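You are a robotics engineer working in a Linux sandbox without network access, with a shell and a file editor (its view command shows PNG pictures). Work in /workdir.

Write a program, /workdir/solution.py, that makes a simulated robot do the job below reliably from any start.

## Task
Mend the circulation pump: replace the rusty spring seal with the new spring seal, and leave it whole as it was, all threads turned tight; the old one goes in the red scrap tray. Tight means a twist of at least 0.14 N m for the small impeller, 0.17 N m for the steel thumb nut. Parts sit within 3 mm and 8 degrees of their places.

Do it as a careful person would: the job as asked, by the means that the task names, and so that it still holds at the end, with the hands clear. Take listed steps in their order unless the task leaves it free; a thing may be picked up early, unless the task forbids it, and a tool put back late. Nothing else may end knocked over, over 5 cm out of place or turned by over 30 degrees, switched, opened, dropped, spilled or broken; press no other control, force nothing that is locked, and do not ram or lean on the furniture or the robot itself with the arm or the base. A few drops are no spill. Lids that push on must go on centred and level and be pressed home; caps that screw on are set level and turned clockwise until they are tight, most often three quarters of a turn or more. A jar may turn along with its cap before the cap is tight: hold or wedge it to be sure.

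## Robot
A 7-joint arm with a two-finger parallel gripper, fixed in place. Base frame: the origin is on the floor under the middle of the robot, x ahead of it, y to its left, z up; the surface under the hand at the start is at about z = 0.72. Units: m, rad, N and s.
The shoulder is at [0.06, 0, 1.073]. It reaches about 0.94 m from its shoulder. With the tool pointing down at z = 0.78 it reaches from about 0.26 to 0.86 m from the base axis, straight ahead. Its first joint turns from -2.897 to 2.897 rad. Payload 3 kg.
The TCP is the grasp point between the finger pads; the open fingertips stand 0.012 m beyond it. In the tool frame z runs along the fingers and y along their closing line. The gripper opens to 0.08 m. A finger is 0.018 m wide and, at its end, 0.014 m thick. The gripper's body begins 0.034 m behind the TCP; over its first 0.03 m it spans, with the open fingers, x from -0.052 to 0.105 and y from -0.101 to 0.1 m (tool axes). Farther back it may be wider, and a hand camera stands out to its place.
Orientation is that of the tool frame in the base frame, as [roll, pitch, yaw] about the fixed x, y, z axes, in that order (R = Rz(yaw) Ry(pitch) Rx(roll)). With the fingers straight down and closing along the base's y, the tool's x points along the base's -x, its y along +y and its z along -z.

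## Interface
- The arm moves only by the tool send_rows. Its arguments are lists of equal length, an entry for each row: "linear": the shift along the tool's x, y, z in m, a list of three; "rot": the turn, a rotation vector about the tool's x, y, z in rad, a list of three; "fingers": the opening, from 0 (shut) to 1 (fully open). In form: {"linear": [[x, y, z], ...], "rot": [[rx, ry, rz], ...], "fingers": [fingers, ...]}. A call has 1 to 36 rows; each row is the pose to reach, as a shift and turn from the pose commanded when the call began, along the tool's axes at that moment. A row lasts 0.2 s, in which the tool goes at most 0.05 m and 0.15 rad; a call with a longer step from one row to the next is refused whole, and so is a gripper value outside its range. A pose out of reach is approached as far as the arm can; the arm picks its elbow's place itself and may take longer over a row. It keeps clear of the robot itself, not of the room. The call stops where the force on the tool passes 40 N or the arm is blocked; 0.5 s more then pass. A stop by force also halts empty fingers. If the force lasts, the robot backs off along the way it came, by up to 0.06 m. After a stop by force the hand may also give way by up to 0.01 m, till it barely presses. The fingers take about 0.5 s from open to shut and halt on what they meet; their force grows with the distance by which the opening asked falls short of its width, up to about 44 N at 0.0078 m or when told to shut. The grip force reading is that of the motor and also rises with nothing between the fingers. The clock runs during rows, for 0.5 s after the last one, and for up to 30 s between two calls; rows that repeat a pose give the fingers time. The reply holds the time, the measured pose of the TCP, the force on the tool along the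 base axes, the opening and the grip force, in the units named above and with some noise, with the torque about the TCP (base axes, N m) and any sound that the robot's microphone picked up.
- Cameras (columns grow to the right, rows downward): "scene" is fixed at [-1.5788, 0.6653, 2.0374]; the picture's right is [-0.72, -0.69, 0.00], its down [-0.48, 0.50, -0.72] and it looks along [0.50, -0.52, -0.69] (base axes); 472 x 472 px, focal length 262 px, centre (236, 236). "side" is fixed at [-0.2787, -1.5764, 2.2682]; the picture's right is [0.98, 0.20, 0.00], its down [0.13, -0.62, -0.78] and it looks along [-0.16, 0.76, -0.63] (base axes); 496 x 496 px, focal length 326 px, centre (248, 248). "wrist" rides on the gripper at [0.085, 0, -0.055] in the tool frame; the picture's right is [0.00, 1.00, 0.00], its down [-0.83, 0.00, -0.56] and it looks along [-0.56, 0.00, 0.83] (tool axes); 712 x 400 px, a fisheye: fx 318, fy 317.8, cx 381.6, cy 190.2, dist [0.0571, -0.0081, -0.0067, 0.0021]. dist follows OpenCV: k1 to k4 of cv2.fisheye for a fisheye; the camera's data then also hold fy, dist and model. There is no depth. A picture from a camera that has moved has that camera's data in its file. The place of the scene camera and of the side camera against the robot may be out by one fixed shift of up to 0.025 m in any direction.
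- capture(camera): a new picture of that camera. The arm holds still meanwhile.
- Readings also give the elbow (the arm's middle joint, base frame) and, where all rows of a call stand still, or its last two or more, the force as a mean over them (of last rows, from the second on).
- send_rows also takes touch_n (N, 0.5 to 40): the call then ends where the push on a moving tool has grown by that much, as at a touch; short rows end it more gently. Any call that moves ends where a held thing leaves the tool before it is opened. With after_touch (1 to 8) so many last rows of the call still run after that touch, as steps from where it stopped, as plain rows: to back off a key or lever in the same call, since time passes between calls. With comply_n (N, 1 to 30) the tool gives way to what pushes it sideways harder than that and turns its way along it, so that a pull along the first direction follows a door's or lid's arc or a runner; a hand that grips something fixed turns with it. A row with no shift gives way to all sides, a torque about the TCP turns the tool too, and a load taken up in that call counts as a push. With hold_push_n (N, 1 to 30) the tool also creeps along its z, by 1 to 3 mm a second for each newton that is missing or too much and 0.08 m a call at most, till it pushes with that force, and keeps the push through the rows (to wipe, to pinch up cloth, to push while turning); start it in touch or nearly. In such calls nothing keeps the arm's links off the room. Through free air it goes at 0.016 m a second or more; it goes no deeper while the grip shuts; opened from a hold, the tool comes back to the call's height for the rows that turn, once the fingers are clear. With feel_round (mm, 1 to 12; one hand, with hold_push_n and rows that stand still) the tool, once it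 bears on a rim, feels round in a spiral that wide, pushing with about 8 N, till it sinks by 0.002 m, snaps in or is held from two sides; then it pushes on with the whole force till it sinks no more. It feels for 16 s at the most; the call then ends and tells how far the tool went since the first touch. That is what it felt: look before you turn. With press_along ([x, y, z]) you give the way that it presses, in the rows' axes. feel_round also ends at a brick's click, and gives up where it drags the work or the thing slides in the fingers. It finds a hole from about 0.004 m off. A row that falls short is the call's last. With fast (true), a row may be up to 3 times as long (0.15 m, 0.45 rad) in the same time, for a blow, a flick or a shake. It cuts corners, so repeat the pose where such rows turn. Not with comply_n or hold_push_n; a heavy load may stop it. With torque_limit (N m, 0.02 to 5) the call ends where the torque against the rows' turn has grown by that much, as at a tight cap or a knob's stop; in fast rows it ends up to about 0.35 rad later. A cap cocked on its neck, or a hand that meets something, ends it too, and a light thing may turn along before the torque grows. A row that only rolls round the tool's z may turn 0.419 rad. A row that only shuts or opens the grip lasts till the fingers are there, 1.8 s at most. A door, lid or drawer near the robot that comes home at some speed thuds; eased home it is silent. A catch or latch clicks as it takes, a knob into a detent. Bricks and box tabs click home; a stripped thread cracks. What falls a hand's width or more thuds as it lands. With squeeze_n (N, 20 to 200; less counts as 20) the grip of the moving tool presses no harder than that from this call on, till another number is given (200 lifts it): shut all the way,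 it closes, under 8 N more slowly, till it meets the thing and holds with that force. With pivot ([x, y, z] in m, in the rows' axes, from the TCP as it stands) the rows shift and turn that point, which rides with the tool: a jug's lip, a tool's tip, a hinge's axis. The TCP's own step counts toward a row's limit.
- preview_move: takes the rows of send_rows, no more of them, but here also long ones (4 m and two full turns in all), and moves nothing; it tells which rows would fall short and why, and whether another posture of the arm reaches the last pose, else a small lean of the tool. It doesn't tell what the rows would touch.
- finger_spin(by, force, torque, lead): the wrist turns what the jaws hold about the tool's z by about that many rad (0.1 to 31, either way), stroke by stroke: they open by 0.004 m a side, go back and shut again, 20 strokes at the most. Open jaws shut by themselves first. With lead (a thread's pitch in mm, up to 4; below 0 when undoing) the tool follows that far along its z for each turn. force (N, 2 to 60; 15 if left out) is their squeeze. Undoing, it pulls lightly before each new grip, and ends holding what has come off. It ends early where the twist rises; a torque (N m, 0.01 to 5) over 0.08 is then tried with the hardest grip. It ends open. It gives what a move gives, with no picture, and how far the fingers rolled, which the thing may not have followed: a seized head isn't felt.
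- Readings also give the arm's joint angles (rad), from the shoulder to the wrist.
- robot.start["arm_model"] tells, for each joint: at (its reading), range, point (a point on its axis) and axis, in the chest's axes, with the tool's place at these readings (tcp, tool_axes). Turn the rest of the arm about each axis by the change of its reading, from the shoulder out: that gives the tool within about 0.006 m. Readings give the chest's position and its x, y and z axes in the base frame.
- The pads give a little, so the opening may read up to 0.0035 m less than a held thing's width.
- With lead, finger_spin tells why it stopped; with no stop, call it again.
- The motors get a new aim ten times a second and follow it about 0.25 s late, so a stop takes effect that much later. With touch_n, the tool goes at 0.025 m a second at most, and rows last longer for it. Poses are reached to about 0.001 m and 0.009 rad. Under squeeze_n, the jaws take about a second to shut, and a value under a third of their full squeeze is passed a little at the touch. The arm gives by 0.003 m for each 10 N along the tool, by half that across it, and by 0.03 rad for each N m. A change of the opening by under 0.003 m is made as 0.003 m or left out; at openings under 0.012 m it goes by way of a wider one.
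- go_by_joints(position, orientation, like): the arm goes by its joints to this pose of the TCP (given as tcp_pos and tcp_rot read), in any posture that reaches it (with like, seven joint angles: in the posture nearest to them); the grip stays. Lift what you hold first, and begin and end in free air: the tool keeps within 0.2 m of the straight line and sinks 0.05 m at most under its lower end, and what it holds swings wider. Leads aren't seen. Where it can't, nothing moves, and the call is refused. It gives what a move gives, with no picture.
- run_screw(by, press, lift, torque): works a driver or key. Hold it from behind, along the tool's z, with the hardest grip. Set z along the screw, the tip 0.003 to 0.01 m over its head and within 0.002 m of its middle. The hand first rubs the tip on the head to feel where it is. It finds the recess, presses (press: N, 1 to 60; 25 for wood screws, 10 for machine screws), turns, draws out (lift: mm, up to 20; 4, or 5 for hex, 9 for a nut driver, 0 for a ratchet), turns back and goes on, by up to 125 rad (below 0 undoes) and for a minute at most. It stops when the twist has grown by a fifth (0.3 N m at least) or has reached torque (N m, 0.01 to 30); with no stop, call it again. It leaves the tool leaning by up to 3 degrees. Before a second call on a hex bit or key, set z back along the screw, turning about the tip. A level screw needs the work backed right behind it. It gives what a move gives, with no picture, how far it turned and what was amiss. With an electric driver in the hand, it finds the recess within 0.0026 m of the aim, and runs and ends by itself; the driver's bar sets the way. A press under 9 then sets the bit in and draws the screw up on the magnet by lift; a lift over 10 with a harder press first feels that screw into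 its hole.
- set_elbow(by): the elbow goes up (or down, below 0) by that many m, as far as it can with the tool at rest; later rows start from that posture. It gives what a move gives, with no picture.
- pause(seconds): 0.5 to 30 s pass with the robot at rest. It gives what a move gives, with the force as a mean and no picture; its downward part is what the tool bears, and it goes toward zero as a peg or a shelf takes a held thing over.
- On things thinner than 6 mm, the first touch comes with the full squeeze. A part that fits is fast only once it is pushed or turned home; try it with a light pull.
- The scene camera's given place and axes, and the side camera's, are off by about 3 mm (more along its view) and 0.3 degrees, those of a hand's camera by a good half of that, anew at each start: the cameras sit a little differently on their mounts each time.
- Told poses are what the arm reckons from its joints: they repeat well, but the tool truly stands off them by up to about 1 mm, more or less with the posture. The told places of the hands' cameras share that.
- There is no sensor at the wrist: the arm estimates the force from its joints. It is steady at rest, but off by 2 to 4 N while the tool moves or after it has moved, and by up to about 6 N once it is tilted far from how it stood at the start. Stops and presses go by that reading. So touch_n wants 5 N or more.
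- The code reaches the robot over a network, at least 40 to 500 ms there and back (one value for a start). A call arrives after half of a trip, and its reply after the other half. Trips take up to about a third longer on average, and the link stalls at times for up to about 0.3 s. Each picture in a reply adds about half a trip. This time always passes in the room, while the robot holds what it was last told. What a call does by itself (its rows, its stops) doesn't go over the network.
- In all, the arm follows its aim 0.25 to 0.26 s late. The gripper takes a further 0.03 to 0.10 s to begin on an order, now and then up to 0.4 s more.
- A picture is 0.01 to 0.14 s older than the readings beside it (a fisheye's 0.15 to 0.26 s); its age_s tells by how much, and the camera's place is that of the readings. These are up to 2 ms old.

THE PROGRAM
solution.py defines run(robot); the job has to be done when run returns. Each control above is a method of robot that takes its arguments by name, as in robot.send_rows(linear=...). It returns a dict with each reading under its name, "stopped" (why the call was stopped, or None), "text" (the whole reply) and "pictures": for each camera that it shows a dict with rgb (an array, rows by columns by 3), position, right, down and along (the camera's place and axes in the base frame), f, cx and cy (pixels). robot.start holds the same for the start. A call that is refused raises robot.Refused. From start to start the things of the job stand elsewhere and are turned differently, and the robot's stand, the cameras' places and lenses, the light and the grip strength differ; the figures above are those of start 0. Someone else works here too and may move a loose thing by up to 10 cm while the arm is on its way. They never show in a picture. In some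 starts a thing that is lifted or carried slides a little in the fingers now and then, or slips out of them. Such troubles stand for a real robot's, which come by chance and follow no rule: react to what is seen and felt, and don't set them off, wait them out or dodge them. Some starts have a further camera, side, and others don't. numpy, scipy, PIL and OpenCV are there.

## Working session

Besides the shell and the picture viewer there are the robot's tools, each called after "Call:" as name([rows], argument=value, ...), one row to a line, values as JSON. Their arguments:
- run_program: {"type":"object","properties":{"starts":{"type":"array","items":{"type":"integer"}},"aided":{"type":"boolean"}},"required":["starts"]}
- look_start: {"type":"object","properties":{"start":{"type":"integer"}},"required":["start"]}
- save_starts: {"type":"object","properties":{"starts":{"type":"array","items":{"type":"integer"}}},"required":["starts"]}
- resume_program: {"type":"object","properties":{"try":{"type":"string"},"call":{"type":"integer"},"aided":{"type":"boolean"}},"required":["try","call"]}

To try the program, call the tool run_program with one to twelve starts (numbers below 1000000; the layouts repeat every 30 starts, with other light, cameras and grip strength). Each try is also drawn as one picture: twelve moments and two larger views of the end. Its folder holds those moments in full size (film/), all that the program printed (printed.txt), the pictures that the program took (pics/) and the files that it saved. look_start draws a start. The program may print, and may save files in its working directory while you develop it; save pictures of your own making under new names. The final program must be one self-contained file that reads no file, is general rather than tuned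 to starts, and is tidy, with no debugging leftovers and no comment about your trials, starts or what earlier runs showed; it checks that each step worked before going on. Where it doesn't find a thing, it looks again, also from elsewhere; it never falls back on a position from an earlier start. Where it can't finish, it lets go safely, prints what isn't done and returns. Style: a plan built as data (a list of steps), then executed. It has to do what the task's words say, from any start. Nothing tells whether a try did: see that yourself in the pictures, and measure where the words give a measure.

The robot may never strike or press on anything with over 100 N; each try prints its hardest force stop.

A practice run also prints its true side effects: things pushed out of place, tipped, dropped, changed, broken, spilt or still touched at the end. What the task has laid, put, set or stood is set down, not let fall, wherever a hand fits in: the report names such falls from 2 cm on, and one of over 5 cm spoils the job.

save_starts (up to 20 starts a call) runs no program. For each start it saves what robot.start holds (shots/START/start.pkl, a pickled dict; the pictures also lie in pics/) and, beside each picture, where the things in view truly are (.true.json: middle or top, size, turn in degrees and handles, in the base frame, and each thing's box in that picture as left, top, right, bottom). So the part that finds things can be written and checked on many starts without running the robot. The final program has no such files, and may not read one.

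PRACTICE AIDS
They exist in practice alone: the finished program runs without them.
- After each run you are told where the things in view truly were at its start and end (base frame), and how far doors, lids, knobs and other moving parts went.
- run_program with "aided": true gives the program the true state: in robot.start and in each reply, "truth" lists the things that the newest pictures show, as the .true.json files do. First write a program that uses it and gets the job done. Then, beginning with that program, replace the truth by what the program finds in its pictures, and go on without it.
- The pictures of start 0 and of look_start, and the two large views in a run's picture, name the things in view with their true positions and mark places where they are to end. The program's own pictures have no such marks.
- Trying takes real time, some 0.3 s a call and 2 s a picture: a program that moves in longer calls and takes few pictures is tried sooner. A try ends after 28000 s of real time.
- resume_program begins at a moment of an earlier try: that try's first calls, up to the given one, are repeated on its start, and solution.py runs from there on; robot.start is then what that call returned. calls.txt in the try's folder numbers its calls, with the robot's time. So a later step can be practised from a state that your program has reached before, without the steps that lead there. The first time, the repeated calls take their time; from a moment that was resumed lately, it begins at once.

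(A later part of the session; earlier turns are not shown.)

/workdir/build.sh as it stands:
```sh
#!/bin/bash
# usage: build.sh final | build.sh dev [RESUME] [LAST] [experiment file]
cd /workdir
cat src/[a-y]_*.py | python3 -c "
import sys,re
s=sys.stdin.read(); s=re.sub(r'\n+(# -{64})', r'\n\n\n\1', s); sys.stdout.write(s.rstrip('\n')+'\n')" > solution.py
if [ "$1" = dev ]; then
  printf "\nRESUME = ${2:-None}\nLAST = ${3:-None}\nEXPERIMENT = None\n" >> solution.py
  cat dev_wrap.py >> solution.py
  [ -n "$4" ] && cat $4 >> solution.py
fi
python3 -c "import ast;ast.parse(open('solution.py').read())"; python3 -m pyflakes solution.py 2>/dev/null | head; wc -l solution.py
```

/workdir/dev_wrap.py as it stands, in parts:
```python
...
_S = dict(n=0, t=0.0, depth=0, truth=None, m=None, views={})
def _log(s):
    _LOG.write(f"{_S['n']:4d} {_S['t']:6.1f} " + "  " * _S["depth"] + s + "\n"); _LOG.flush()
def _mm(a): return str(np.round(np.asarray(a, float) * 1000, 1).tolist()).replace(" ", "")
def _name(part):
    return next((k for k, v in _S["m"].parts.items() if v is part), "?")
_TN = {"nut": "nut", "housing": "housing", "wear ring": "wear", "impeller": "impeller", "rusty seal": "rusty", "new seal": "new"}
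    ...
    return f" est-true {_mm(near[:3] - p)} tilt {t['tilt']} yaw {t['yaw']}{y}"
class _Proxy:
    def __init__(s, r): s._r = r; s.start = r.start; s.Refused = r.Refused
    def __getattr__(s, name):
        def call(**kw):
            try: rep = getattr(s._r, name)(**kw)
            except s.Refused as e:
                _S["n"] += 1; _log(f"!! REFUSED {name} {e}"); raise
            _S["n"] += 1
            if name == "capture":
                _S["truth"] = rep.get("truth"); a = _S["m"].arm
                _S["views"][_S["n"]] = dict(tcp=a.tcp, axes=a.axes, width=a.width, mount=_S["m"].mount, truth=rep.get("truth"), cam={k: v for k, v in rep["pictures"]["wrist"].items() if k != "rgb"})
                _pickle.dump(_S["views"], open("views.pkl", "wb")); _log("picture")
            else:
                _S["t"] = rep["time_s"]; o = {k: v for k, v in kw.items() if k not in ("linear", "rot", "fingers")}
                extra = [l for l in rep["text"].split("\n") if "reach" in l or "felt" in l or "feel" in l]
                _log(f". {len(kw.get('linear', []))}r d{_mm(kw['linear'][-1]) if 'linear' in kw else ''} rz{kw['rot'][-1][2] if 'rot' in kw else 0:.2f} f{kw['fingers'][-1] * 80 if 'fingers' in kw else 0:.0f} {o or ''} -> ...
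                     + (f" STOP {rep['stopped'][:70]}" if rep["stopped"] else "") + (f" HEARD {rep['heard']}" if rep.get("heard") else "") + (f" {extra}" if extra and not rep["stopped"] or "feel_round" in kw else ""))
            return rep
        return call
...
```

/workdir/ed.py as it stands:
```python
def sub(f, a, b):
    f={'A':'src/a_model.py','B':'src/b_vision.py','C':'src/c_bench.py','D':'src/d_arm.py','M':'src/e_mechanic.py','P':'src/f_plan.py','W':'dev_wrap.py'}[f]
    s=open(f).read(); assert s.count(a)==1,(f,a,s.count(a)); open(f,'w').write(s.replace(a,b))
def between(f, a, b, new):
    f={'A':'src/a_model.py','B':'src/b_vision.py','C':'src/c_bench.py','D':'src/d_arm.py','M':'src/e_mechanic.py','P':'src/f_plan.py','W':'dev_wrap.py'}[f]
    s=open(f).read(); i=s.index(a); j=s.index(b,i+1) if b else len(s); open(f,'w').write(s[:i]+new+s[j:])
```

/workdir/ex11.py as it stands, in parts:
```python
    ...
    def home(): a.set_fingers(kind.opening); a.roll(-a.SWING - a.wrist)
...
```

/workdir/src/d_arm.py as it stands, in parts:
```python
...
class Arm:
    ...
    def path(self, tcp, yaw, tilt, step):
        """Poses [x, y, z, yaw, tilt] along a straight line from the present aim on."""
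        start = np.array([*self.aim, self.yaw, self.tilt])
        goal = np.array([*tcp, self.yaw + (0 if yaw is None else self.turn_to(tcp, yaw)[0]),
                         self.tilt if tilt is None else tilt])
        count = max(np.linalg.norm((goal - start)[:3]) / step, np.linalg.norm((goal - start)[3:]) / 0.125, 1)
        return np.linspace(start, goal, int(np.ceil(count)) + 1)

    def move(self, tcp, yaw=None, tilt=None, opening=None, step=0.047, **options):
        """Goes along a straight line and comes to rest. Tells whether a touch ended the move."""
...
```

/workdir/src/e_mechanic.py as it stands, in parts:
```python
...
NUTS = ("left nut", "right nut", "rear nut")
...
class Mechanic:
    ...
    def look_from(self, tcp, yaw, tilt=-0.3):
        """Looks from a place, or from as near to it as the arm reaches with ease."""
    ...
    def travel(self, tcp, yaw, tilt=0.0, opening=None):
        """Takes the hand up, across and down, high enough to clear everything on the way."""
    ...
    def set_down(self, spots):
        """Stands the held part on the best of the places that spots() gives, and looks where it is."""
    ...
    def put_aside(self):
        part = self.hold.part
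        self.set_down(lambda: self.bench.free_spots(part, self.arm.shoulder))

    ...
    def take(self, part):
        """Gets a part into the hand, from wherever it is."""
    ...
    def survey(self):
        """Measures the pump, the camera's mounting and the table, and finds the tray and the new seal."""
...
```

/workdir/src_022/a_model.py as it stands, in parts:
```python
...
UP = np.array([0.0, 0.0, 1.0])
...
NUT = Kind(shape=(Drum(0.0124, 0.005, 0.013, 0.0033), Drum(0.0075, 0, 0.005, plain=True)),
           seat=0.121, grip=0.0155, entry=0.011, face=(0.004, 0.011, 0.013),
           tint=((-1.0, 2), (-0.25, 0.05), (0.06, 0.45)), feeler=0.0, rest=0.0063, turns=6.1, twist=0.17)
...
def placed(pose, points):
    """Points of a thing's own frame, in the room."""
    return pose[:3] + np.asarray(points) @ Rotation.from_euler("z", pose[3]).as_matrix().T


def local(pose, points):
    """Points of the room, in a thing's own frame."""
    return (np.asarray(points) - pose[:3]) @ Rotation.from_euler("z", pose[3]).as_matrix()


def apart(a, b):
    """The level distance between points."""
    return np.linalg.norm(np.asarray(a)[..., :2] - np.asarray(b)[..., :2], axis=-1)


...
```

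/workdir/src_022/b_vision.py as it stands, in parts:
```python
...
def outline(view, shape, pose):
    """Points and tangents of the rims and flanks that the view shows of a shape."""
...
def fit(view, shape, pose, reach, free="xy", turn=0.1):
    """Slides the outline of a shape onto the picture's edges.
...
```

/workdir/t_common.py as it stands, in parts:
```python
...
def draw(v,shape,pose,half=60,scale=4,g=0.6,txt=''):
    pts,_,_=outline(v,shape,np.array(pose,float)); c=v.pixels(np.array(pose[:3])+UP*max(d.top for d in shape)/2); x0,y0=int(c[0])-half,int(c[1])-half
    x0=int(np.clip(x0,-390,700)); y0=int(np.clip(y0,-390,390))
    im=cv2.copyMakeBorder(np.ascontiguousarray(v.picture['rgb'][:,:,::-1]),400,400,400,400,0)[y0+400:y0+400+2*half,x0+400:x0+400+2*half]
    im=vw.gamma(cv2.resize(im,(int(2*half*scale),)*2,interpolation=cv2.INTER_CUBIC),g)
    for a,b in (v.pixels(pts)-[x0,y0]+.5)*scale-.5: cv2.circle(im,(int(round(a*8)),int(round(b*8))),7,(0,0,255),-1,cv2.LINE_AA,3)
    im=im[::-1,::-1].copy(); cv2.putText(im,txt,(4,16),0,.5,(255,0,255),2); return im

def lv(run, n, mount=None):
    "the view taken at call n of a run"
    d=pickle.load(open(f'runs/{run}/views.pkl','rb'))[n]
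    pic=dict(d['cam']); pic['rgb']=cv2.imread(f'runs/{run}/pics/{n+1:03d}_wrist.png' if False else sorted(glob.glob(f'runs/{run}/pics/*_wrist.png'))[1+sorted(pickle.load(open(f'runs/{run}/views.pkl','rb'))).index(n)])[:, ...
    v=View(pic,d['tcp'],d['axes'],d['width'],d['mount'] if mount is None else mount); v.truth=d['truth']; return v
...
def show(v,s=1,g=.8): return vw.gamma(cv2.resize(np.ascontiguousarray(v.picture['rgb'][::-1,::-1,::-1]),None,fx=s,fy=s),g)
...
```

```bash
cd /workdir; awk '/==== 6 /,/==== 7 /' runs/023_start35/log.txt | cut -c1-230; awk '/==== 22 /,0' runs/023_start35/log.txt | cut -c1-230 | head -60
```

```text
 122  307.0 ==== 6 park rear nut
 122  307.0 > park rear nut
 122  307.0   > set_down rear nut
 122  307.0     > choose_hand rear nut
 122  307.0     < choose_hand uv [80.0,208.0,0.0] yaw 131 tilt 0
 123  308.3     . 2r d[-0.0,-0.0,-3.0] rz-0.00 f17  -> [665.6,285.8,879.6] w23.6 g43 F[0, -1, 0] Tz-0.10 J7 -2.06
 124  310.4     . 6r d[-46.3,-202.9,-0.1] rz0.52 f17  -> [535.1,447.7,879.3] w16.8 g0 F[1, -2, 0] Tz-0.01 J7 -1.25 STOP stopped in row 6: the held thing left the tool; the commanded pose is  HEARD thud
 124  310.4   !! set_down: Slipped the part has left the fingers
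 124  310.4 !! park: Slipped the part has left the fingers
 124  310.4 > note_slip rear nut
 125  311.6   . 2r d[0.0,-0.0,-20.0] rz-0.00 f35  -> [535.0,447.6,899.3] w34.8 g0 F[0, 1, 1] Tz-0.04 J7 -1.26
 125  311.6   > search rear nut
 126  316.4     . 20r d[-33.7,37.3,-41.1] rz2.27 f35  -> [499.3,413.0,940.3] w34.8 g0 F[0, 3, 2] Tz0.15 J7 0.84
 127  316.4     picture
 127  316.4     > review 
 127  316.4     < review left nut [-51.3,135.9,0.0] est-true [-0.2,-0.2,0.3] tilt 0 yaw 147.0; right nut [80.4,136.2,0.0] est-true [-0.3,0.2,0.3] tilt 0 yaw 5.0; new seal [-1.2,158.0,0.0] est-true [0.6,-0.1,0.3] tilt 0 yaw -51.0
 128  318.7     . 3r d[47.9,-48.5,14.9] rz0.00 f35  -> [497.6,342.7,940.0] w34.8 g0 F[2, 1, 2] Tz0.11 J7 0.75
 129  318.7     picture
 129  318.7     > review 
 129  318.7     < review left nut [-51.0,136.5,0.0] est-true [-0.3,0.5,0.3] tilt 0 yaw 147.0; right nut [80.4,136.2,0.0] est-true [-0.3,0.2,0.3] tilt 0 yaw 5.0; new seal [-1.1,159.1,0.0] est-true [-0.1,0.7,0.3] tilt 0 yaw -51.0
 129  318.7   < search [-39.8,204.4,0.0] est-true [-0.5,-1.7,5.3] tilt 90 yaw 166.0
 129  318.7 > park rear nut
 129  318.7 ==== 7 take off housing
 459  993.8 ==== 22 put on rear nut
 459  993.8 > put_on rear nut
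 459  993.8   > pick_up rear nut
 459  993.8     > choose_hand rear nut
 459  993.8     < choose_hand uv [73.8,145.1,0.0] yaw 35 tilt 0
 460  995.2     . 2r d[-0.0,0.0,-5.8] rz0.00 f0  -> [635.3,186.9,894.4] w0.0 g34 F[1, -2, 1] Tz-0.07 J7 -2.06
 461  999.5     . 18r d[14.3,-219.9,-0.2] rz2.09 f35  -> [573.8,398.8,894.6] w35.0 g0 F[0, -1, 2] Tz0.13 J7 0.22
 462 1001.1     . 4r d[-0.1,-0.3,98.6] rz0.00 f35  -> [574.8,399.0,795.9] w35.0 g0 F[-1, -1, 4] Tz0.11 J7 0.27
 463 1001.1     picture
 463 1001.1     > review 
 463 1001.1     < review rusty seal [26.1,333.0,4.0] est-true [-0.9,0.8,0.3] tilt 0 yaw -45.0
 463 1001.1     > search rear nut
 464 1003.0       . 2r d[0.0,-0.0,-28.9] rz0.00 f35  -> [574.7,398.8,825.1] w35.0 g0 F[-2, 2, 2] Tz-0.03 J7 0.25
 465 1005.2       . 7r d[36.1,24.9,-115.4] rz0.60 f35  -> [543.6,367.1,940.8] w35.0 g0 F[0, 1, 0] Tz0.08 J7 0.76
 466 1005.2       picture
 466 1005.2       > review 
 466 1005.2       < review rusty seal [26.2,332.4,4.0] est-true [-0.4,0.5,0.3] tilt 0 yaw -45.0
 467 1007.5       . 3r d[47.6,15.0,14.8] rz-0.00 f35  -> [497.9,342.6,940.2] w35.0 g0 F[-2, 0, 1] Tz0.29 J7 0.77
 468 1007.5       picture
 468 1007.5       > review 
 468 1007.5       < review rusty seal [26.5,332.5,4.0] est-true [-0.3,0.7,0.3] tilt 0 yaw -45.0
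 468 1007.5     < search [-40.4,204.6,0.0] est-true [-1.0,-1.9,5.3] tilt 90 yaw 166.0
 468 1007.5     > choose_hand rear nut
 468 1007.5     < choose_hand uv [-40.4,204.6,0.0] yaw 0 tilt 0
 469 1010.4     . 4r d[-12.0,44.6,107.0] rz-0.00 f35  -> [451.4,360.1,834.6] w35.0 g0 F[1, 0, 2] Tz0.16 J7 0.89
 470 1011.7     . 3r d[-0.2,-0.1,38.8] rz-0.00 f35  -> [451.9,360.6,795.6] w35.0 g0 F[-1, 0, 2] Tz0.00 J7 0.93
 471 1011.7     picture
 471 1011.7     > review 
 471 1011.7     > search rear nut
 472 1014.4       . 5r d[0.3,-0.1,-144.6] rz-0.00 f35  -> [452.3,359.7,940.9] w35.0 g0 F[-2, 1, 1] Tz0.10 J7 0.82
 473 1014.4       picture
 473 1014.4       > review 
 473 1014.4       < review rusty seal [26.2,332.2,4.0] est-true [-0.3,0.3,0.3] tilt 0 yaw -45.0
 473 1014.4     < search [-41.2,203.3,0.0] est-true [-0.7,-3.4,5.3] tilt 90 yaw 166.0
 473 1014.4     > choose_hand rear nut
 473 1014.4     < choose_hand uv [-41.2,203.3,0.0] yaw -0 tilt 0
 474 1017.4     . 5r d[-41.7,-1.2,138.5] rz0.00 f35  -> [451.8,358.8,795.7] w35.0 g0 F[1, -1, 2] Tz0.16 J7 0.91
 475 1017.4     picture
 475 1017.4     > review 
 475 1017.4     > search rear nut
 476 1020.1       . 5r d[0.1,0.1,-144.5] rz0.00 f35  -> [452.0,357.9,940.6] w35.0 g0 F[-3, 1, 2] Tz0.02 J7 0.82
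 477 1020.1       picture
 477 1020.1       > review 
 477 1020.1       < review rusty seal [26.5,332.5,4.0] est-true [-0.3,0.8,0.3] tilt 0 yaw -45.0
 478 1022.4       . 3r d[-20.5,-43.2,-6.2] rz-0.00 f35  -> [498.1,342.9,939.7] w35.0 g0 F[0, 0, 1] Tz0.15 J7 0.77
 479 1022.4       picture
 479 1022.4       > review 
 479 1022.4       < review rusty seal [26.4,332.5,4.0] est-true [-0.4,0.7,0.3] tilt 0 yaw -45.0
 479 1022.4     < search [-40.1,204.6,0.0] est-true [-0.8,-1.7,5.3] tilt 90 yaw 166.0
 479 1022.4     > choose_hand rear nut
 479 1022.4     < choose_hand uv [-40.1,204.6,0.0] yaw -0 tilt 0
 480 1025.3     . 4r d[-11.9,44.6,106.8] rz-0.00 f35  -> [451.8,359.3,835.0] w35.0 g0 F[0, -1, 1] Tz0.10 J7 0.89
 481 1026.6     . 3r d[-0.3,0.1,38.9] rz0.00 f35  -> [452.4,360.1,796.0] w35.0 g0 F[0, 1, 2] Tz0.14 J7 0.93
 482 1026.6     picture
 482 1026.6     > review 
 482 1026.6     > search rear nut
 483 1029.2       . 5r d[0.0,0.1,-144.4] rz0.00 f35  -> [452.0,360.3,940.8] w35.0 g0 F[1, 1, 1] Tz0.04 J7 0.83
 484 1029.2       picture
 484 1029.2       > review 
 484 1029.2       < review rusty seal [26.4,332.7,4.0] est-true [-0.5,0.8,0.3] tilt 0 yaw -45.0
```

```bash
cd /workdir && awk '/==== 4 /,/==== 5 /' runs/023_start38/log.txt | cut -c1-260; awk '/==== 20 /,/==== 22/' runs/023_start38/log.txt | grep -v "^.\{12\} *> " | cut -c1-260 | head -90
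```

```text
  83  192.8 ==== 4 park right nut
  83  192.8 > park right nut
  83  192.8   > set_down right nut
  83  192.8     > choose_hand right nut
  83  192.8     < choose_hand uv [-52.0,352.0,0.0] yaw 166 tilt 0
  84  194.0     . 2r d[0.0,-0.0,-18.5] rz-0.00 f17  -> [601.1,363.2,895.5] w23.8 g38 F[0, 1, 1] Tz0.04 J7 -2.06
  85  196.9     . 10r d[-114.2,-383.2,-0.4] rz0.00 f17  -> [303.6,631.2,895.1] w23.8 g38 F[-1, 2, 1] Tz-0.04 J7 -1.41
  86  198.2     . 4r d[0.3,0.0,98.3] rz0.00 f17  -> [304.3,631.2,801.8] w17.2 g0 F[-2, 0, 1] Tz-0.06 J7 -1.37 STOP stopped in row 3: the held thing left the tool; the commanded pose is 
  86  198.2   !! set_down: Slipped the part has left the fingers
  86  198.2 !! park: Slipped the part has left the fingers
  86  198.2 > note_slip right nut
  87  199.3   . 2r d[0.0,0.1,-20.0] rz-0.00 f35  -> [304.3,631.3,821.3] w35.1 g0 F[-1, 2, 1] Tz-0.01 J7 -1.38
  87  199.3   > search right nut
  88  202.6     . 13r d[-0.1,0.2,-64.8] rz1.57 f35  -> [304.5,631.3,886.0] w35.1 g0 F[-1, -1, 1] Tz-0.14 J7 0.10
  89  205.7     . 12r d[8.9,0.1,-54.1] rz1.30 f35  -> [303.9,630.9,941.4] w35.1 g0 F[-1, 1, 1] Tz0.07 J7 1.18
  90  205.7     picture
  90  205.7     > review 
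  90  205.7     < review left nut [-26.8,290.7,0.0] est-true [2.1,0.1,1.2] tilt 0 yaw 24.0; new seal [82.9,184.3,0.0] est-true [2.0,0.8,1.2] tilt 0 yaw 128.0
  90  205.7   < search [-51.7,350.9,0.0] est-true [1.8,-0.1,1.2] tilt 0 yaw 110.0
  90  205.7 > park right nut
  90  205.7 ==== 5 take off rear nut
 344  688.5 ==== 20 put on left nut
 344  688.5     < choose_hand uv [-27.9,291.0,0.0] yaw 54 tilt 0
 345  691.4     . 9r d[27.6,290.7,1.9] rz-0.94 f35  -> [365.0,605.7,894.2] w34.3 g0 F[1, 0, 2] Tz-0.06 J7 0.37
 346  692.9     . 4r d[0.0,0.1,98.2] rz0.00 f35  -> [365.3,605.7,796.5] w34.3 g0 F[-2, 0, 0] Tz0.11 J7 0.41
 347  692.9     picture
 347  692.9     < review left nut [-27.8,290.8,0.0] est-true [1.4,-0.6,1.2] tilt 0 yaw 24.0; right nut [-53.0,350.4,0.0] est-true [1.3,-1.3,1.2] tilt 0 yaw 110.0; rear nut [32.4,148.3,0.0] est-true [1.8,-0.5,1.2] tilt 0 yaw 96.0; rusty seal [-49.5,201.4,4.0] e
 347  692.9     < choose_hand uv [-27.8,290.8,0.0] yaw 54 tilt 0
 348  694.7     . 2r d[0.1,-0.2,-0.1] rz0.00 f35  -> [365.4,605.6,796.6] w34.3 g0 F[-2, 1, 0] Tz0.11 J7 0.41
 349  697.8     . 12r d[-0.0,0.1,52.0] rz0.00 f35 {'touch_n': 6.0} -> [365.0,605.7,744.5] w34.3 g0 F[-4, 0, 2] Tz0.10 J7 0.42
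 350  699.9     . 7r d[-0.0,0.0,8.0] rz0.00 f35 {'touch_n': 6.0} -> [365.2,605.4,736.8] w34.3 g0 F[-2, -1, 1] Tz0.11 J7 0.42
 351  700.9     . 1r d[0.0,0.0,0.0] rz0.00 f17  -> [365.2,605.4,736.8] w23.8 g39 F[-1, -1, 2] Tz0.12 J7 0.42
 352  700.9       picture
 352  700.9     < note_hold False offset [0.0,-0.0,15.6] seen None turn -99.1 est-true [1.1,-0.6,1.2] tilt 1 yaw 24.0
 353  702.2     . 1r d[0.0,0.0,0.0] rz0.00 f35  -> [365.3,605.4,736.8] w34.7 g0 F[-2, -1, 2] Tz0.12 J7 0.42
 354  703.5     . 3r d[0.0,-0.0,-60.0] rz0.00 f35  -> [365.5,604.7,796.9] w34.7 g0 F[-1, 1, 2] Tz0.00 J7 0.41
 355  703.5     picture
 355  703.5     < review left nut [-28.3,291.3,0.0] est-true [0.7,-0.5,1.2] tilt 0 yaw 24.0; right nut [-53.3,350.8,0.0] est-true [0.8,-1.3,1.2] tilt 0 yaw 110.0; rear nut [32.0,149.0,0.0] est-true [1.0,-0.3,1.2] tilt 0 yaw 96.0; rusty seal [-49.8,201.9,4.0] e
 355  703.5     < choose_hand uv [-28.3,291.3,0.0] yaw 60 tilt 0
 356  705.5     . 2r d[-0.3,0.7,0.1] rz-0.10 f35  -> [364.3,605.3,797.1] w34.7 g0 F[0, 1, 1] Tz-0.03 J7 0.32
 357  705.5     picture
 357  705.5     < review left nut [-28.1,291.3,0.0] est-true [0.8,-0.4,1.2] tilt 0 yaw 24.0; right nut [-52.9,350.7,0.0] est-true [1.2,-1.1,1.2] tilt 0 yaw 110.0; rear nut [31.9,148.7,0.0] est-true [1.1,-0.5,1.2] tilt 0 yaw 96.0
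 357  705.5     < choose_hand uv [-28.1,291.3,0.0] yaw 60 tilt 0
 358  707.4     . 2r d[-0.1,-0.3,0.1] rz-0.00 f35  -> [364.3,605.3,797.0] w34.7 g0 F[0, 1, 1] Tz-0.04 J7 0.32
 359  710.4     . 12r d[0.1,-0.1,52.1] rz-0.00 f35 {'touch_n': 6.0} -> [365.2,605.7,744.4] w34.7 g0 F[1, -1, 1] Tz0.04 J7 0.34
 360  712.5     . 7r d[-0.0,0.0,8.0] rz0.00 f35 {'touch_n': 6.0} -> [365.1,605.3,736.7] w34.7 g0 F[1, 1, 1] Tz0.05 J7 0.34
 361  713.6     . 1r d[0.0,0.0,0.0] rz0.00 f17  -> [365.1,605.2,736.7] w23.8 g38 F[1, 1, 1] Tz0.07 J7 0.34
 362  713.6       picture
 362  713.6     < note_hold False offset [-0.5,0.0,15.5] seen None turn -105.1 est-true [1.0,-0.3,1.2] tilt 0 yaw 24.0
 363  715.1     . 1r d[0.0,0.0,0.0] rz0.00 f35  -> [365.1,605.2,736.7] w34.7 g0 F[1, 1, 1] Tz0.07 J7 0.34
 364  716.4     . 3r d[0.0,-0.0,-60.0] rz0.00 f35  -> [364.7,605.4,796.0] w34.7 g0 F[-1, -1, 1] Tz0.08 J7 0.32
 365  716.4     picture
 365  716.4     < review left nut [-28.1,291.7,0.0] est-true [0.5,-0.1,1.2] tilt 0 yaw 24.0; rear nut [32.6,148.2,0.0] est-true [2.0,-0.3,1.2] tilt 0 yaw 96.0
 365  716.4     < choose_hand uv [-28.1,291.7,0.0] yaw 60 tilt 0
 366  718.3     . 2r d[-0.4,0.0,-0.2] rz-0.00 f35  -> [365.0,605.1,796.9] w34.7 g0 F[0, 0, 1] Tz0.00 J7 0.32
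 367  721.4     . 12r d[-0.0,0.0,52.1] rz-0.00 f35 {'touch_n': 6.0} -> [364.6,605.7,744.9] w34.7 g0 F[0, 0, 1] Tz-0.01 J7 0.34
 368  723.5     . 7r d[-0.0,0.0,8.0] rz0.00 f35 {'touch_n': 6.0} -> [364.6,605.9,736.4] w34.7 g0 F[-2, -1, 2] Tz-0.04 J7 0.34
 369  725.1     . 1r d[0.0,0.0,0.0] rz0.00 f17  -> [364.6,605.8,736.4] w23.8 g38 F[-1, 0, 2] Tz-0.10 J7 0.33
 370  725.1       picture
 370  725.1     < note_hold False offset [-0.1,0.0,15.2] seen None turn -105.1 est-true [0.6,-0.1,1.2] tilt 0 yaw 24.0
 371  726.5     . 1r d[0.0,0.0,0.0] rz0.00 f35  -> [364.6,605.8,736.4] w34.7 g0 F[-2, 0, 2] Tz-0.09 J7 0.33
 372  727.8     . 3r d[0.0,-0.0,-60.0] rz0.00 f35  -> [364.9,605.6,796.6] w34.7 g0 F[-3, 0, 3] Tz-0.13 J7 0.31
 373  727.8     picture
 373  727.8     < review left nut [-28.7,291.4,0.0] est-true [0.3,-0.8,1.2] tilt 0 yaw 24.0; rear nut [31.6,149.1,0.0] est-true [0.6,-0.4,1.2] tilt 0 yaw 96.0
 373  727.8     < choose_hand uv [-28.7,291.4,0.0] yaw 60 tilt 0
 374  729.8     . 2r d[0.3,0.5,-0.0] rz0.00 f35  -> [364.1,605.3,796.6] w34.7 g0 F[-1, 2, 1] Tz-0.09 J7 0.32
 375  732.9     . 12r d[0.0,-0.0,52.0] rz-0.00 f35 {'touch_n': 6.0} -> [364.6,605.8,744.4] w34.7 g0 F[0, 0, 3] Tz-0.13 J7 0.33
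 376  734.9     . 7r d[-0.0,-0.0,8.0] rz0.00 f35 {'touch_n': 6.0} -> [364.2,605.4,736.6] w34.7 g0 F[0, 0, 0] Tz0.05 J7 0.33
 377  736.5     . 1r d[0.0,0.0,0.0] rz0.00 f17  -> [364.2,605.4,736.5] w23.8 g38 F[-1, 0, 1] Tz0.06 J7 0.33
 378  736.5       picture
 378  736.5     < note_hold False offset [0.2,-0.0,15.3] seen None turn -105.1 est-true [1.2,-0.8,1.2] tilt 0 yaw 25.0
 379  737.8     . 1r d[0.0,0.0,0.0] rz0.00 f35  -> [364.2,605.4,736.5] w34.7 g0 F[-1, 0, 1] Tz0.05 J7 0.33
 380  739.1     . 3r d[0.0,-0.0,-60.0] rz0.00 f35  -> [364.5,605.0,796.8] w34.7 g0 F[0, 0, 0] Tz-0.10 J7 0.31
 381  739.1     picture
 381  739.1     < review left nut [-28.8,291.3,0.0] est-true [1.2,-0.9,1.2] tilt 0 yaw 25.0; rear nut [31.9,148.7,0.0] est-true [1.1,-0.5,1.2] tilt 0 yaw 96.0
 381  739.1     < choose_hand uv [-28.8,291.3,0.0] yaw 60 tilt 0
 382  741.0     . 2r d[0.1,0.1,0.0] rz-0.00 f35  -> [364.3,605.2,796.5] w34.7 g0 F[0, -1, 0] Tz-0.11 J7 0.31
 383  744.0     . 12r d[0.0,-0.0,51.9] rz-0.00 f35 {'touch_n': 6.0} -> [364.3,605.3,744.9] w34.7 g0 F[0, 2, 2] Tz0.20 J7 0.33
 384  746.1     . 7r d[-0.0,-0.0,8.0] rz0.00 f35 {'touch_n': 6.0} -> [364.4,605.2,736.8] w34.7 g0 F[-1, -1, 2] Tz0.30 J7 0.33
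 385  747.7     . 1r d[0.0,0.0,0.0] rz0.00 f17  -> [364.4,605.2,736.8] w23.8 g38 F[-1, -1, 2] Tz0.32 J7 0.33
 386  747.7       picture
 386  747.7     < note_hold False offset [0.1,0.0,15.6] seen None turn -105.1 est-true [1.4,-0.9,1.2] tilt 0 yaw 25.0
 387  749.1     . 1r d[0.0,0.0,0.0] rz0.00 f35  -> [364.4,605.2,736.8] w34.7 g0 F[-1, -1, 1] Tz0.31 J7 0.33
 388  750.3     . 3r d[0.0,-0.0,-60.0] rz0.00 f35  -> [364.1,605.2,796.8] w34.7 g0 F[0, 0, 0] Tz-0.15 J7 0.31
 389  750.3     picture
 389  750.3     < review left nut [-29.1,291.3,0.0] est-true [1.1,-1.1,1.2] tilt 0 yaw 25.0; rear nut [31.3,149.0,0.0] est-true [0.5,-0.7,1.2] tilt 0 yaw 96.0
 389  750.3     < choose_hand uv [-29.1,291.3,0.0] yaw 60 tilt 0
 390  752.3     . 2r d[0.2,0.2,0.0] rz-0.00 f35  -> [364.0,605.3,796.7] w34.7 g0 F[0, 0, 0] Tz-0.15 J7 0.31
 391  755.4     . 12r d[0.0,-0.0,52.0] rz-0.00 f35 {'touch_n': 6.0} -> [364.5,604.9,744.4] w34.7 g0 F[-1, 0, 2] Tz-0.09 J7 0.33
 392  757.5     . 7r d[-0.0,-0.0,8.0] rz0.00 f35 {'touch_n': 6.0} -> [364.6,605.2,737.3] w34.7 g0 F[0, 1, 3] Tz0.16 J7 0.33
 393  758.6     . 1r d[0.0,0.0,0.0] rz0.00 f17  -> [364.6,605.1,737.4] w23.8 g38 F[0, 1, 3] Tz0.16 J7 0.33
 394  758.6       picture
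 394  758.6     < note_hold False offset [0.1,0.0,16.2] seen None turn -105.1 est-true [1.6,-1.0,1.2] tilt 0 yaw 25.0
 395  759.8     . 1r d[0.0,0.0,0.0] rz0.00 f35  -> [364.6,605.2,737.4] w34.7 g0 F[0, 1, 3] Tz0.15 J7 0.33
 396  761.0     . 3r d[0.0,-0.0,-60.0] rz0.00 f35  -> [363.8,604.8,797.1] w34.7 g0 F[0, 2, 2] Tz-0.13 J7 0.31
 397  761.0     picture
 397  761.0     < review left nut [-28.9,291.4,0.0] est-true [1.1,-0.9,1.2] tilt 0 yaw 25.0; rear nut [31.7,148.8,0.0] est-true [0.9,-0.6,1.2] tilt 0 yaw 96.0
 397  761.0     < choose_hand uv [-28.9,291.4,0.0] yaw 60 tilt 0
 398  763.0     . 2r d[-0.1,-0.2,0.1] rz-0.00 f35  -> [363.7,605.0,796.9] w34.7 g0 F[0, 2, 2] Tz-0.13 J7 0.31
 399  766.1     . 12r d[0.0,-0.0,52.1] rz-0.00 f35 {'touch_n': 6.0} -> [364.4,605.4,744.5] w34.7 g0 F[0, 0, 1] Tz0.10 J7 0.34
 400  768.2     . 7r d[-0.0,0.0,8.0] rz0.00 f35 {'touch_n': 6.0} -> [364.5,605.2,736.6] w34.7 g0 F[-1, 1, 0] Tz0.04 J7 0.34
 401  769.2     . 1r d[0.0,0.0,0.0] rz0.00 f17  -> [364.5,605.2,736.6] w23.8 g38 F[-1, 1, 0] Tz0.06 J7 0.34
 402  769.2       picture
 402  769.2     < note_hold False offset [-0.1,0.0,15.4] seen None turn -105.1 est-true [1.6,-0.8,1.2] tilt 0 yaw 25.0
 403  770.6     . 1r d[0.0,0.0,0.0] rz0.00 f35  -> [364.5,605.2,736.6] w34.7 g0 F[-1, 1, 0] Tz0.05 J7 0.34
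 404  771.9     . 3r d[0.0,-0.0,-60.0] rz0.00 f35  -> [364.2,605.2,796.7] w34.7 g0 F[0, 1, 2] Tz-0.05 J7 0.32
 405  771.9     picture
 405  771.9     < review left nut [-28.8,291.6,0.0] est-true [1.1,-0.7,1.2] tilt 0 yaw 25.0; rear nut [31.9,149.0,0.0] est-true [0.9,-0.3,1.2] tilt 0 yaw 96.0
 405  771.9     < choose_hand uv [-28.8,291.6,0.0] yaw 60 tilt 0
 406  773.9     . 2r d[-0.2,-0.1,-0.0] rz-0.00 f35  -> [364.0,605.5,796.8] w34.7 g0 F[-1, 1, 2] Tz0.00 J7 0.31
 407  776.9     . 12r d[0.0,-0.0,52.0] rz-0.00 f35 {'touch_n': 6.0} -> [364.3,605.4,744.7] w34.7 g0 F[0, 0, 1] Tz-0.01 J7 0.33
```

```bash
cd /workdir && cat > t17.py <<'E'
from t_common import *
run='023_start38'
ims=[]
for n in (352,362,370):
    v=lv(run,n)
    pose=np.array([*(v.tcp+v.axes@[0,0,.0155]),0])
    p,e=fit(v,NUT.shape,pose,0.005)
    print(n,((p-pose)[:3]@v.axes*1000).round(1),e, outline(v,NUT.shape,pose)[2], v.mount)
    ims.append(draw(v,NUT.shape,p,half=70,scale=3)); ims.append(draw(v,NUT.shape,pose,half=70,scale=3))
cv2.imwrite('v/a.png',np.vstack([np.hstack(ims[0::2]),np.hstack(ims[1::2])]))
run='023_start35'
ims=[show(lv(run,n)) for n in (127,129,471,475)]
cv2.imwrite('v/b.png',np.vstack([np.hstack(ims[:2]),np.hstack(ims[2:4])]))
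E
python3 t17.py
```

```text
Traceback (most recent call last):
  File "/workdir/t17.py", line 8, in <module>
    print(n,((p-pose)[:3]@v.axes*1000).round(1),e, outline(v,NUT.shape,pose)[2], v.mount)
                                                                                 ^^^^^^^
AttributeError: 'View' object has no attribute 'mount'
```

View /workdir/v/a.png

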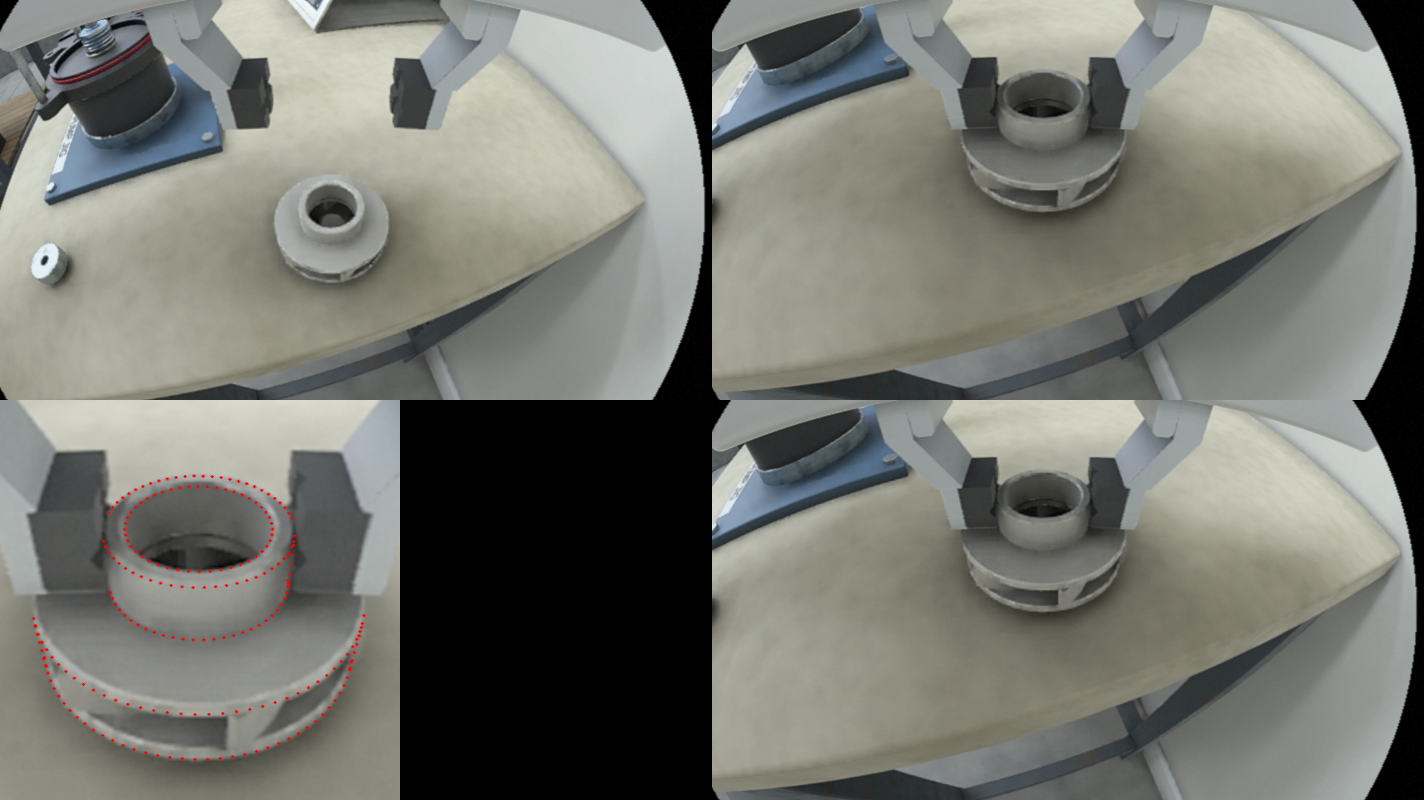

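View /workdir/v/b.png

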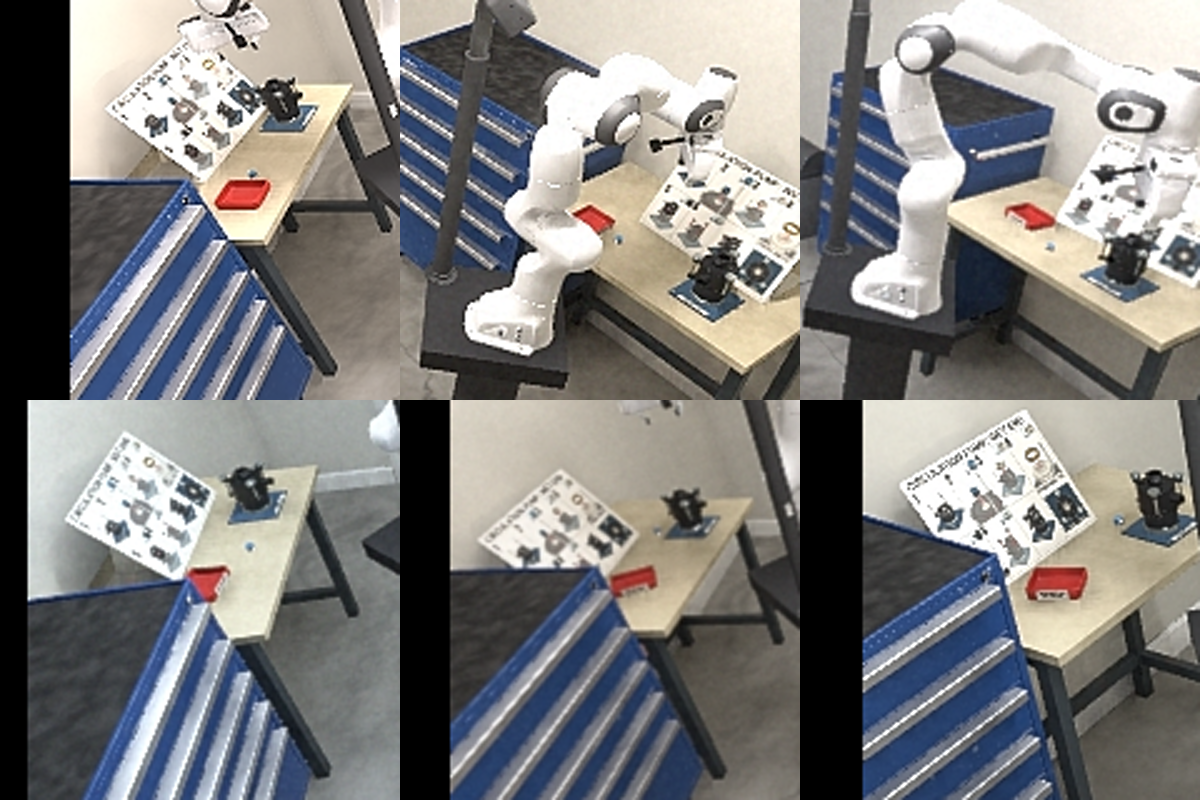

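```bash
cd /workdir && sed -i 's/, v.mount)/)/' t17.py && python3 t17.py
```

```text
352 [ 0.5  0.2 -0. ] 0.306045744401815 0.78125
362 [0.5 0.1 0. ] 0.3359942329432883 0.7916666666666666
370 [0.7 0.2 0. ] 0.3373275105110075 0.78125
```

View /workdir/v/a.png

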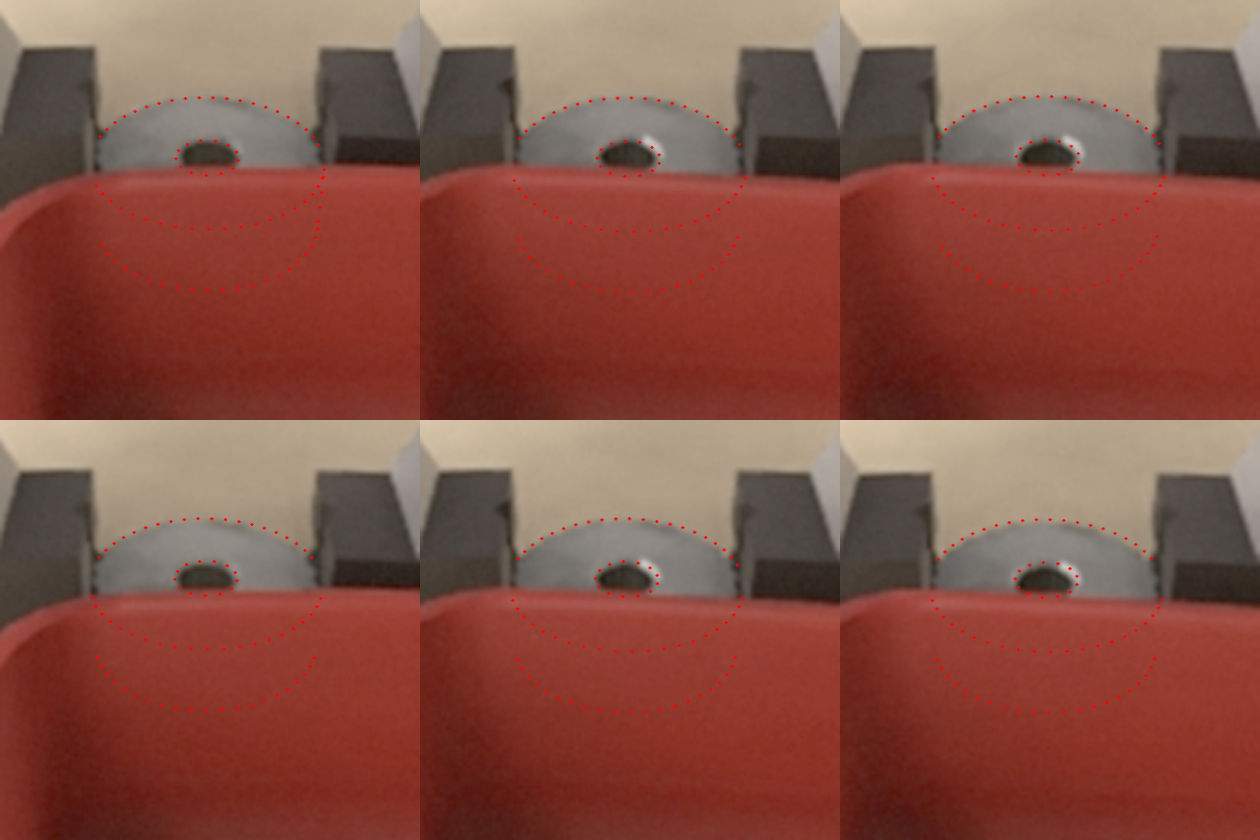

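View /workdir/v/b.png

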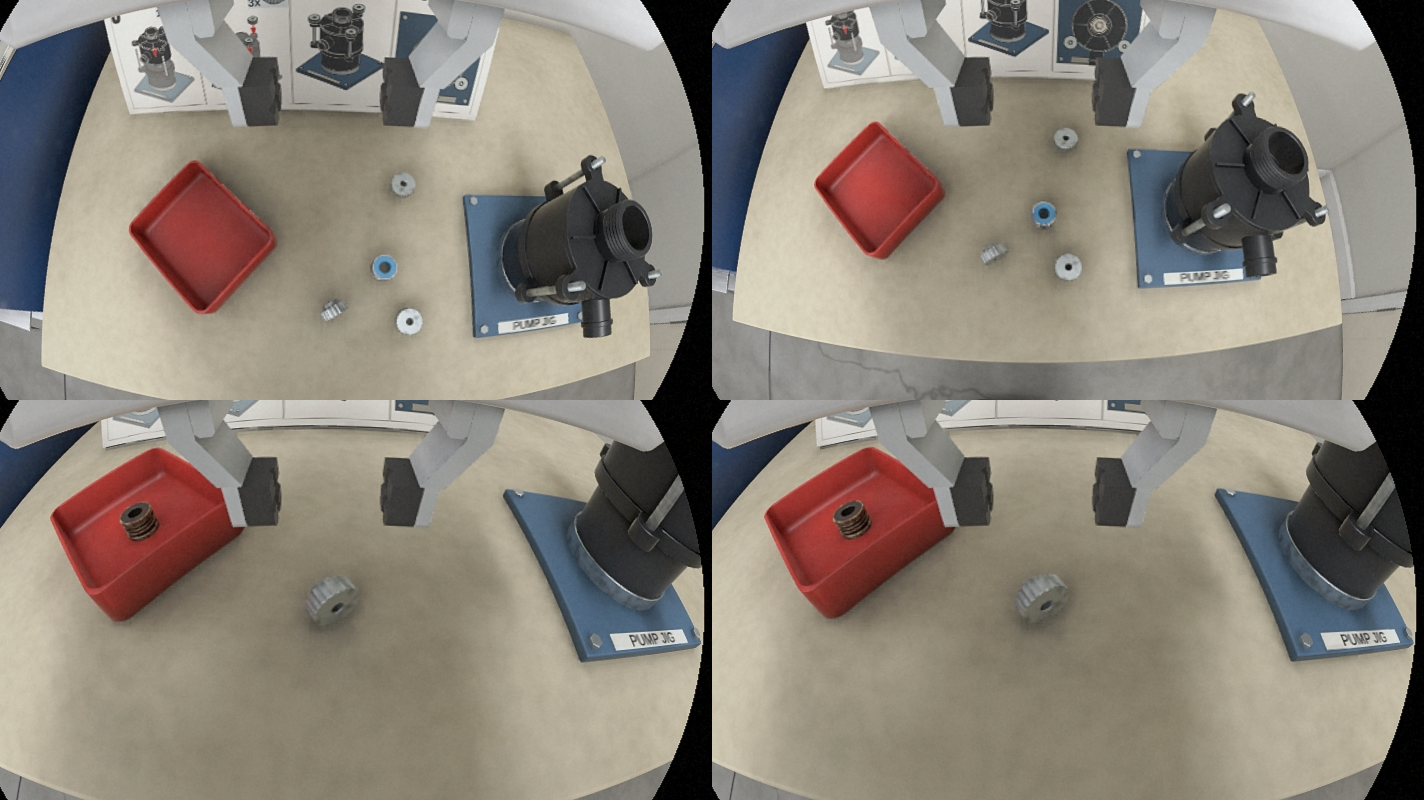

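```bash
cd /workdir && python3 - <<'E'
import sys; sys.path.insert(0,'/workdir')
from ed import *
sub('W','''            try: rep = getattr(s._r, name)(**kw)
''','''            cut = _maybe_drop(name, kw)
            try: rep = getattr(s._r, name)(**kw)
''')
sub('W','''            _S["n"] += 1
            if name == "capture":''','''            _S["n"] += 1
            if cut and not rep["stopped"]: rep = dict(rep, stopped="DROP: the held thing left the tool")
            if name == "capture":''')
sub('W','class _Proxy:','''DROP = dict(per_m=0.0, most=0, rng=None, only=None)
def _maybe_drop(name, kw):
    m = _S["m"]
    if name != "send_rows" or not DROP["most"] or m is None or not m.hold or not m.arm.load or m.hold.part.fitted: return False
    if DROP["only"] and not any(k in _name(m.hold.part) for k in DROP["only"]): return False
    if DROP["rng"] is None: DROP["rng"] = np.random.default_rng(int(m.bench.pump[0] * 1e7) % 100000 + DROP.get("seed", 0))
    steps = np.linalg.norm(np.diff(np.vstack([[0, 0, 0], kw["linear"]]), axis=0), axis=1)
    hit = np.flatnonzero(DROP["rng"].random(len(steps)) < DROP["per_m"] * steps)
    if not len(hit): return False
    k = hit[0]; DROP["most"] -= 1
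    for key in ("linear", "rot", "fingers"): kw[key] = list(kw[key][:k + 3])
    kw["fingers"][min(k + 1, len(kw["fingers"]) - 1):] = [(m.arm.load + 0.008) / 0.08] * (len(kw["fingers"]) - min(k + 1, len(kw["fingers"]) - 1))
    at = m.arm.aim + m.arm.aim_axes @ np.array(kw["linear"][k]); _S["drop"] = local(m.bench.pump, at + m.arm.aim_axes @ m.hold.offset)
    _log(f"DROP {_name(m.hold.part)} at {_mm(_S['drop'])}"); return True
class _Proxy:''')
E
cat > ex12.py <<'E'
def _ex(m):
    m.survey(); DROP.update(per_m=7.0, most=99)
    def truth(part):
        key = next(v for k, v in _TN.items() if k in _name(part)); found = []
        for place in ([-0.03, 0.12, 0.25], [-0.03, -0.1, 0.25], [-0.02, 0.35, 0.25]):
            m.look_from(placed(m.bench.pump, place), m.bench.pump[3])
            found = [t for t in _S["truth"] if key in t["name"] and "centre" in t
                     and all(o is part or o.pose is None or o.kind is not part.kind or apart(o.pose, t["centre"]) > 0.012 for o in m.parts.values())]
            if found: return found[0]
    for name in (*NUTS, "housing", "wear ring", "impeller", "rusty seal", "new seal"):
        part = m.parts[name]
        try:
            m.take(part)
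            if name == "new seal": m.travel(part.home[:3] + 0.06 * UP, m.arm.yaw)
            m.set_down(m.tray_spots) if name == "rusty seal" else m.put_aside()
        except Slipped:
            m.hold, m.arm.load, part.fitted, part.pose = None, None, False, None
            m.arm.move(m.arm.aim + 0.03 * UP, opening=0.06); t = truth(part)
            print(name, "from", np.round(_S["drop"] * 1000).astype(int).tolist(), "->", t and (np.round(local(m.bench.pump, t["centre"]) * 1000).astype(int).tolist(), "tilt", t["tilt"]))
            if t:
                part.pose = np.array([*t["centre"][:2], t["foot_top_z"][0], 0])
                if part.pose[2] > m.bench.level + 0.03 and apart(part.pose, m.bench.pump) < (0.047 if "nut" in name else 0.1): return
        except Setback as e:
            print(name, e); return
EXPERIMENT = _ex
E
./build.sh dev None None ex12.py
```

```text
1447 solution.py
```

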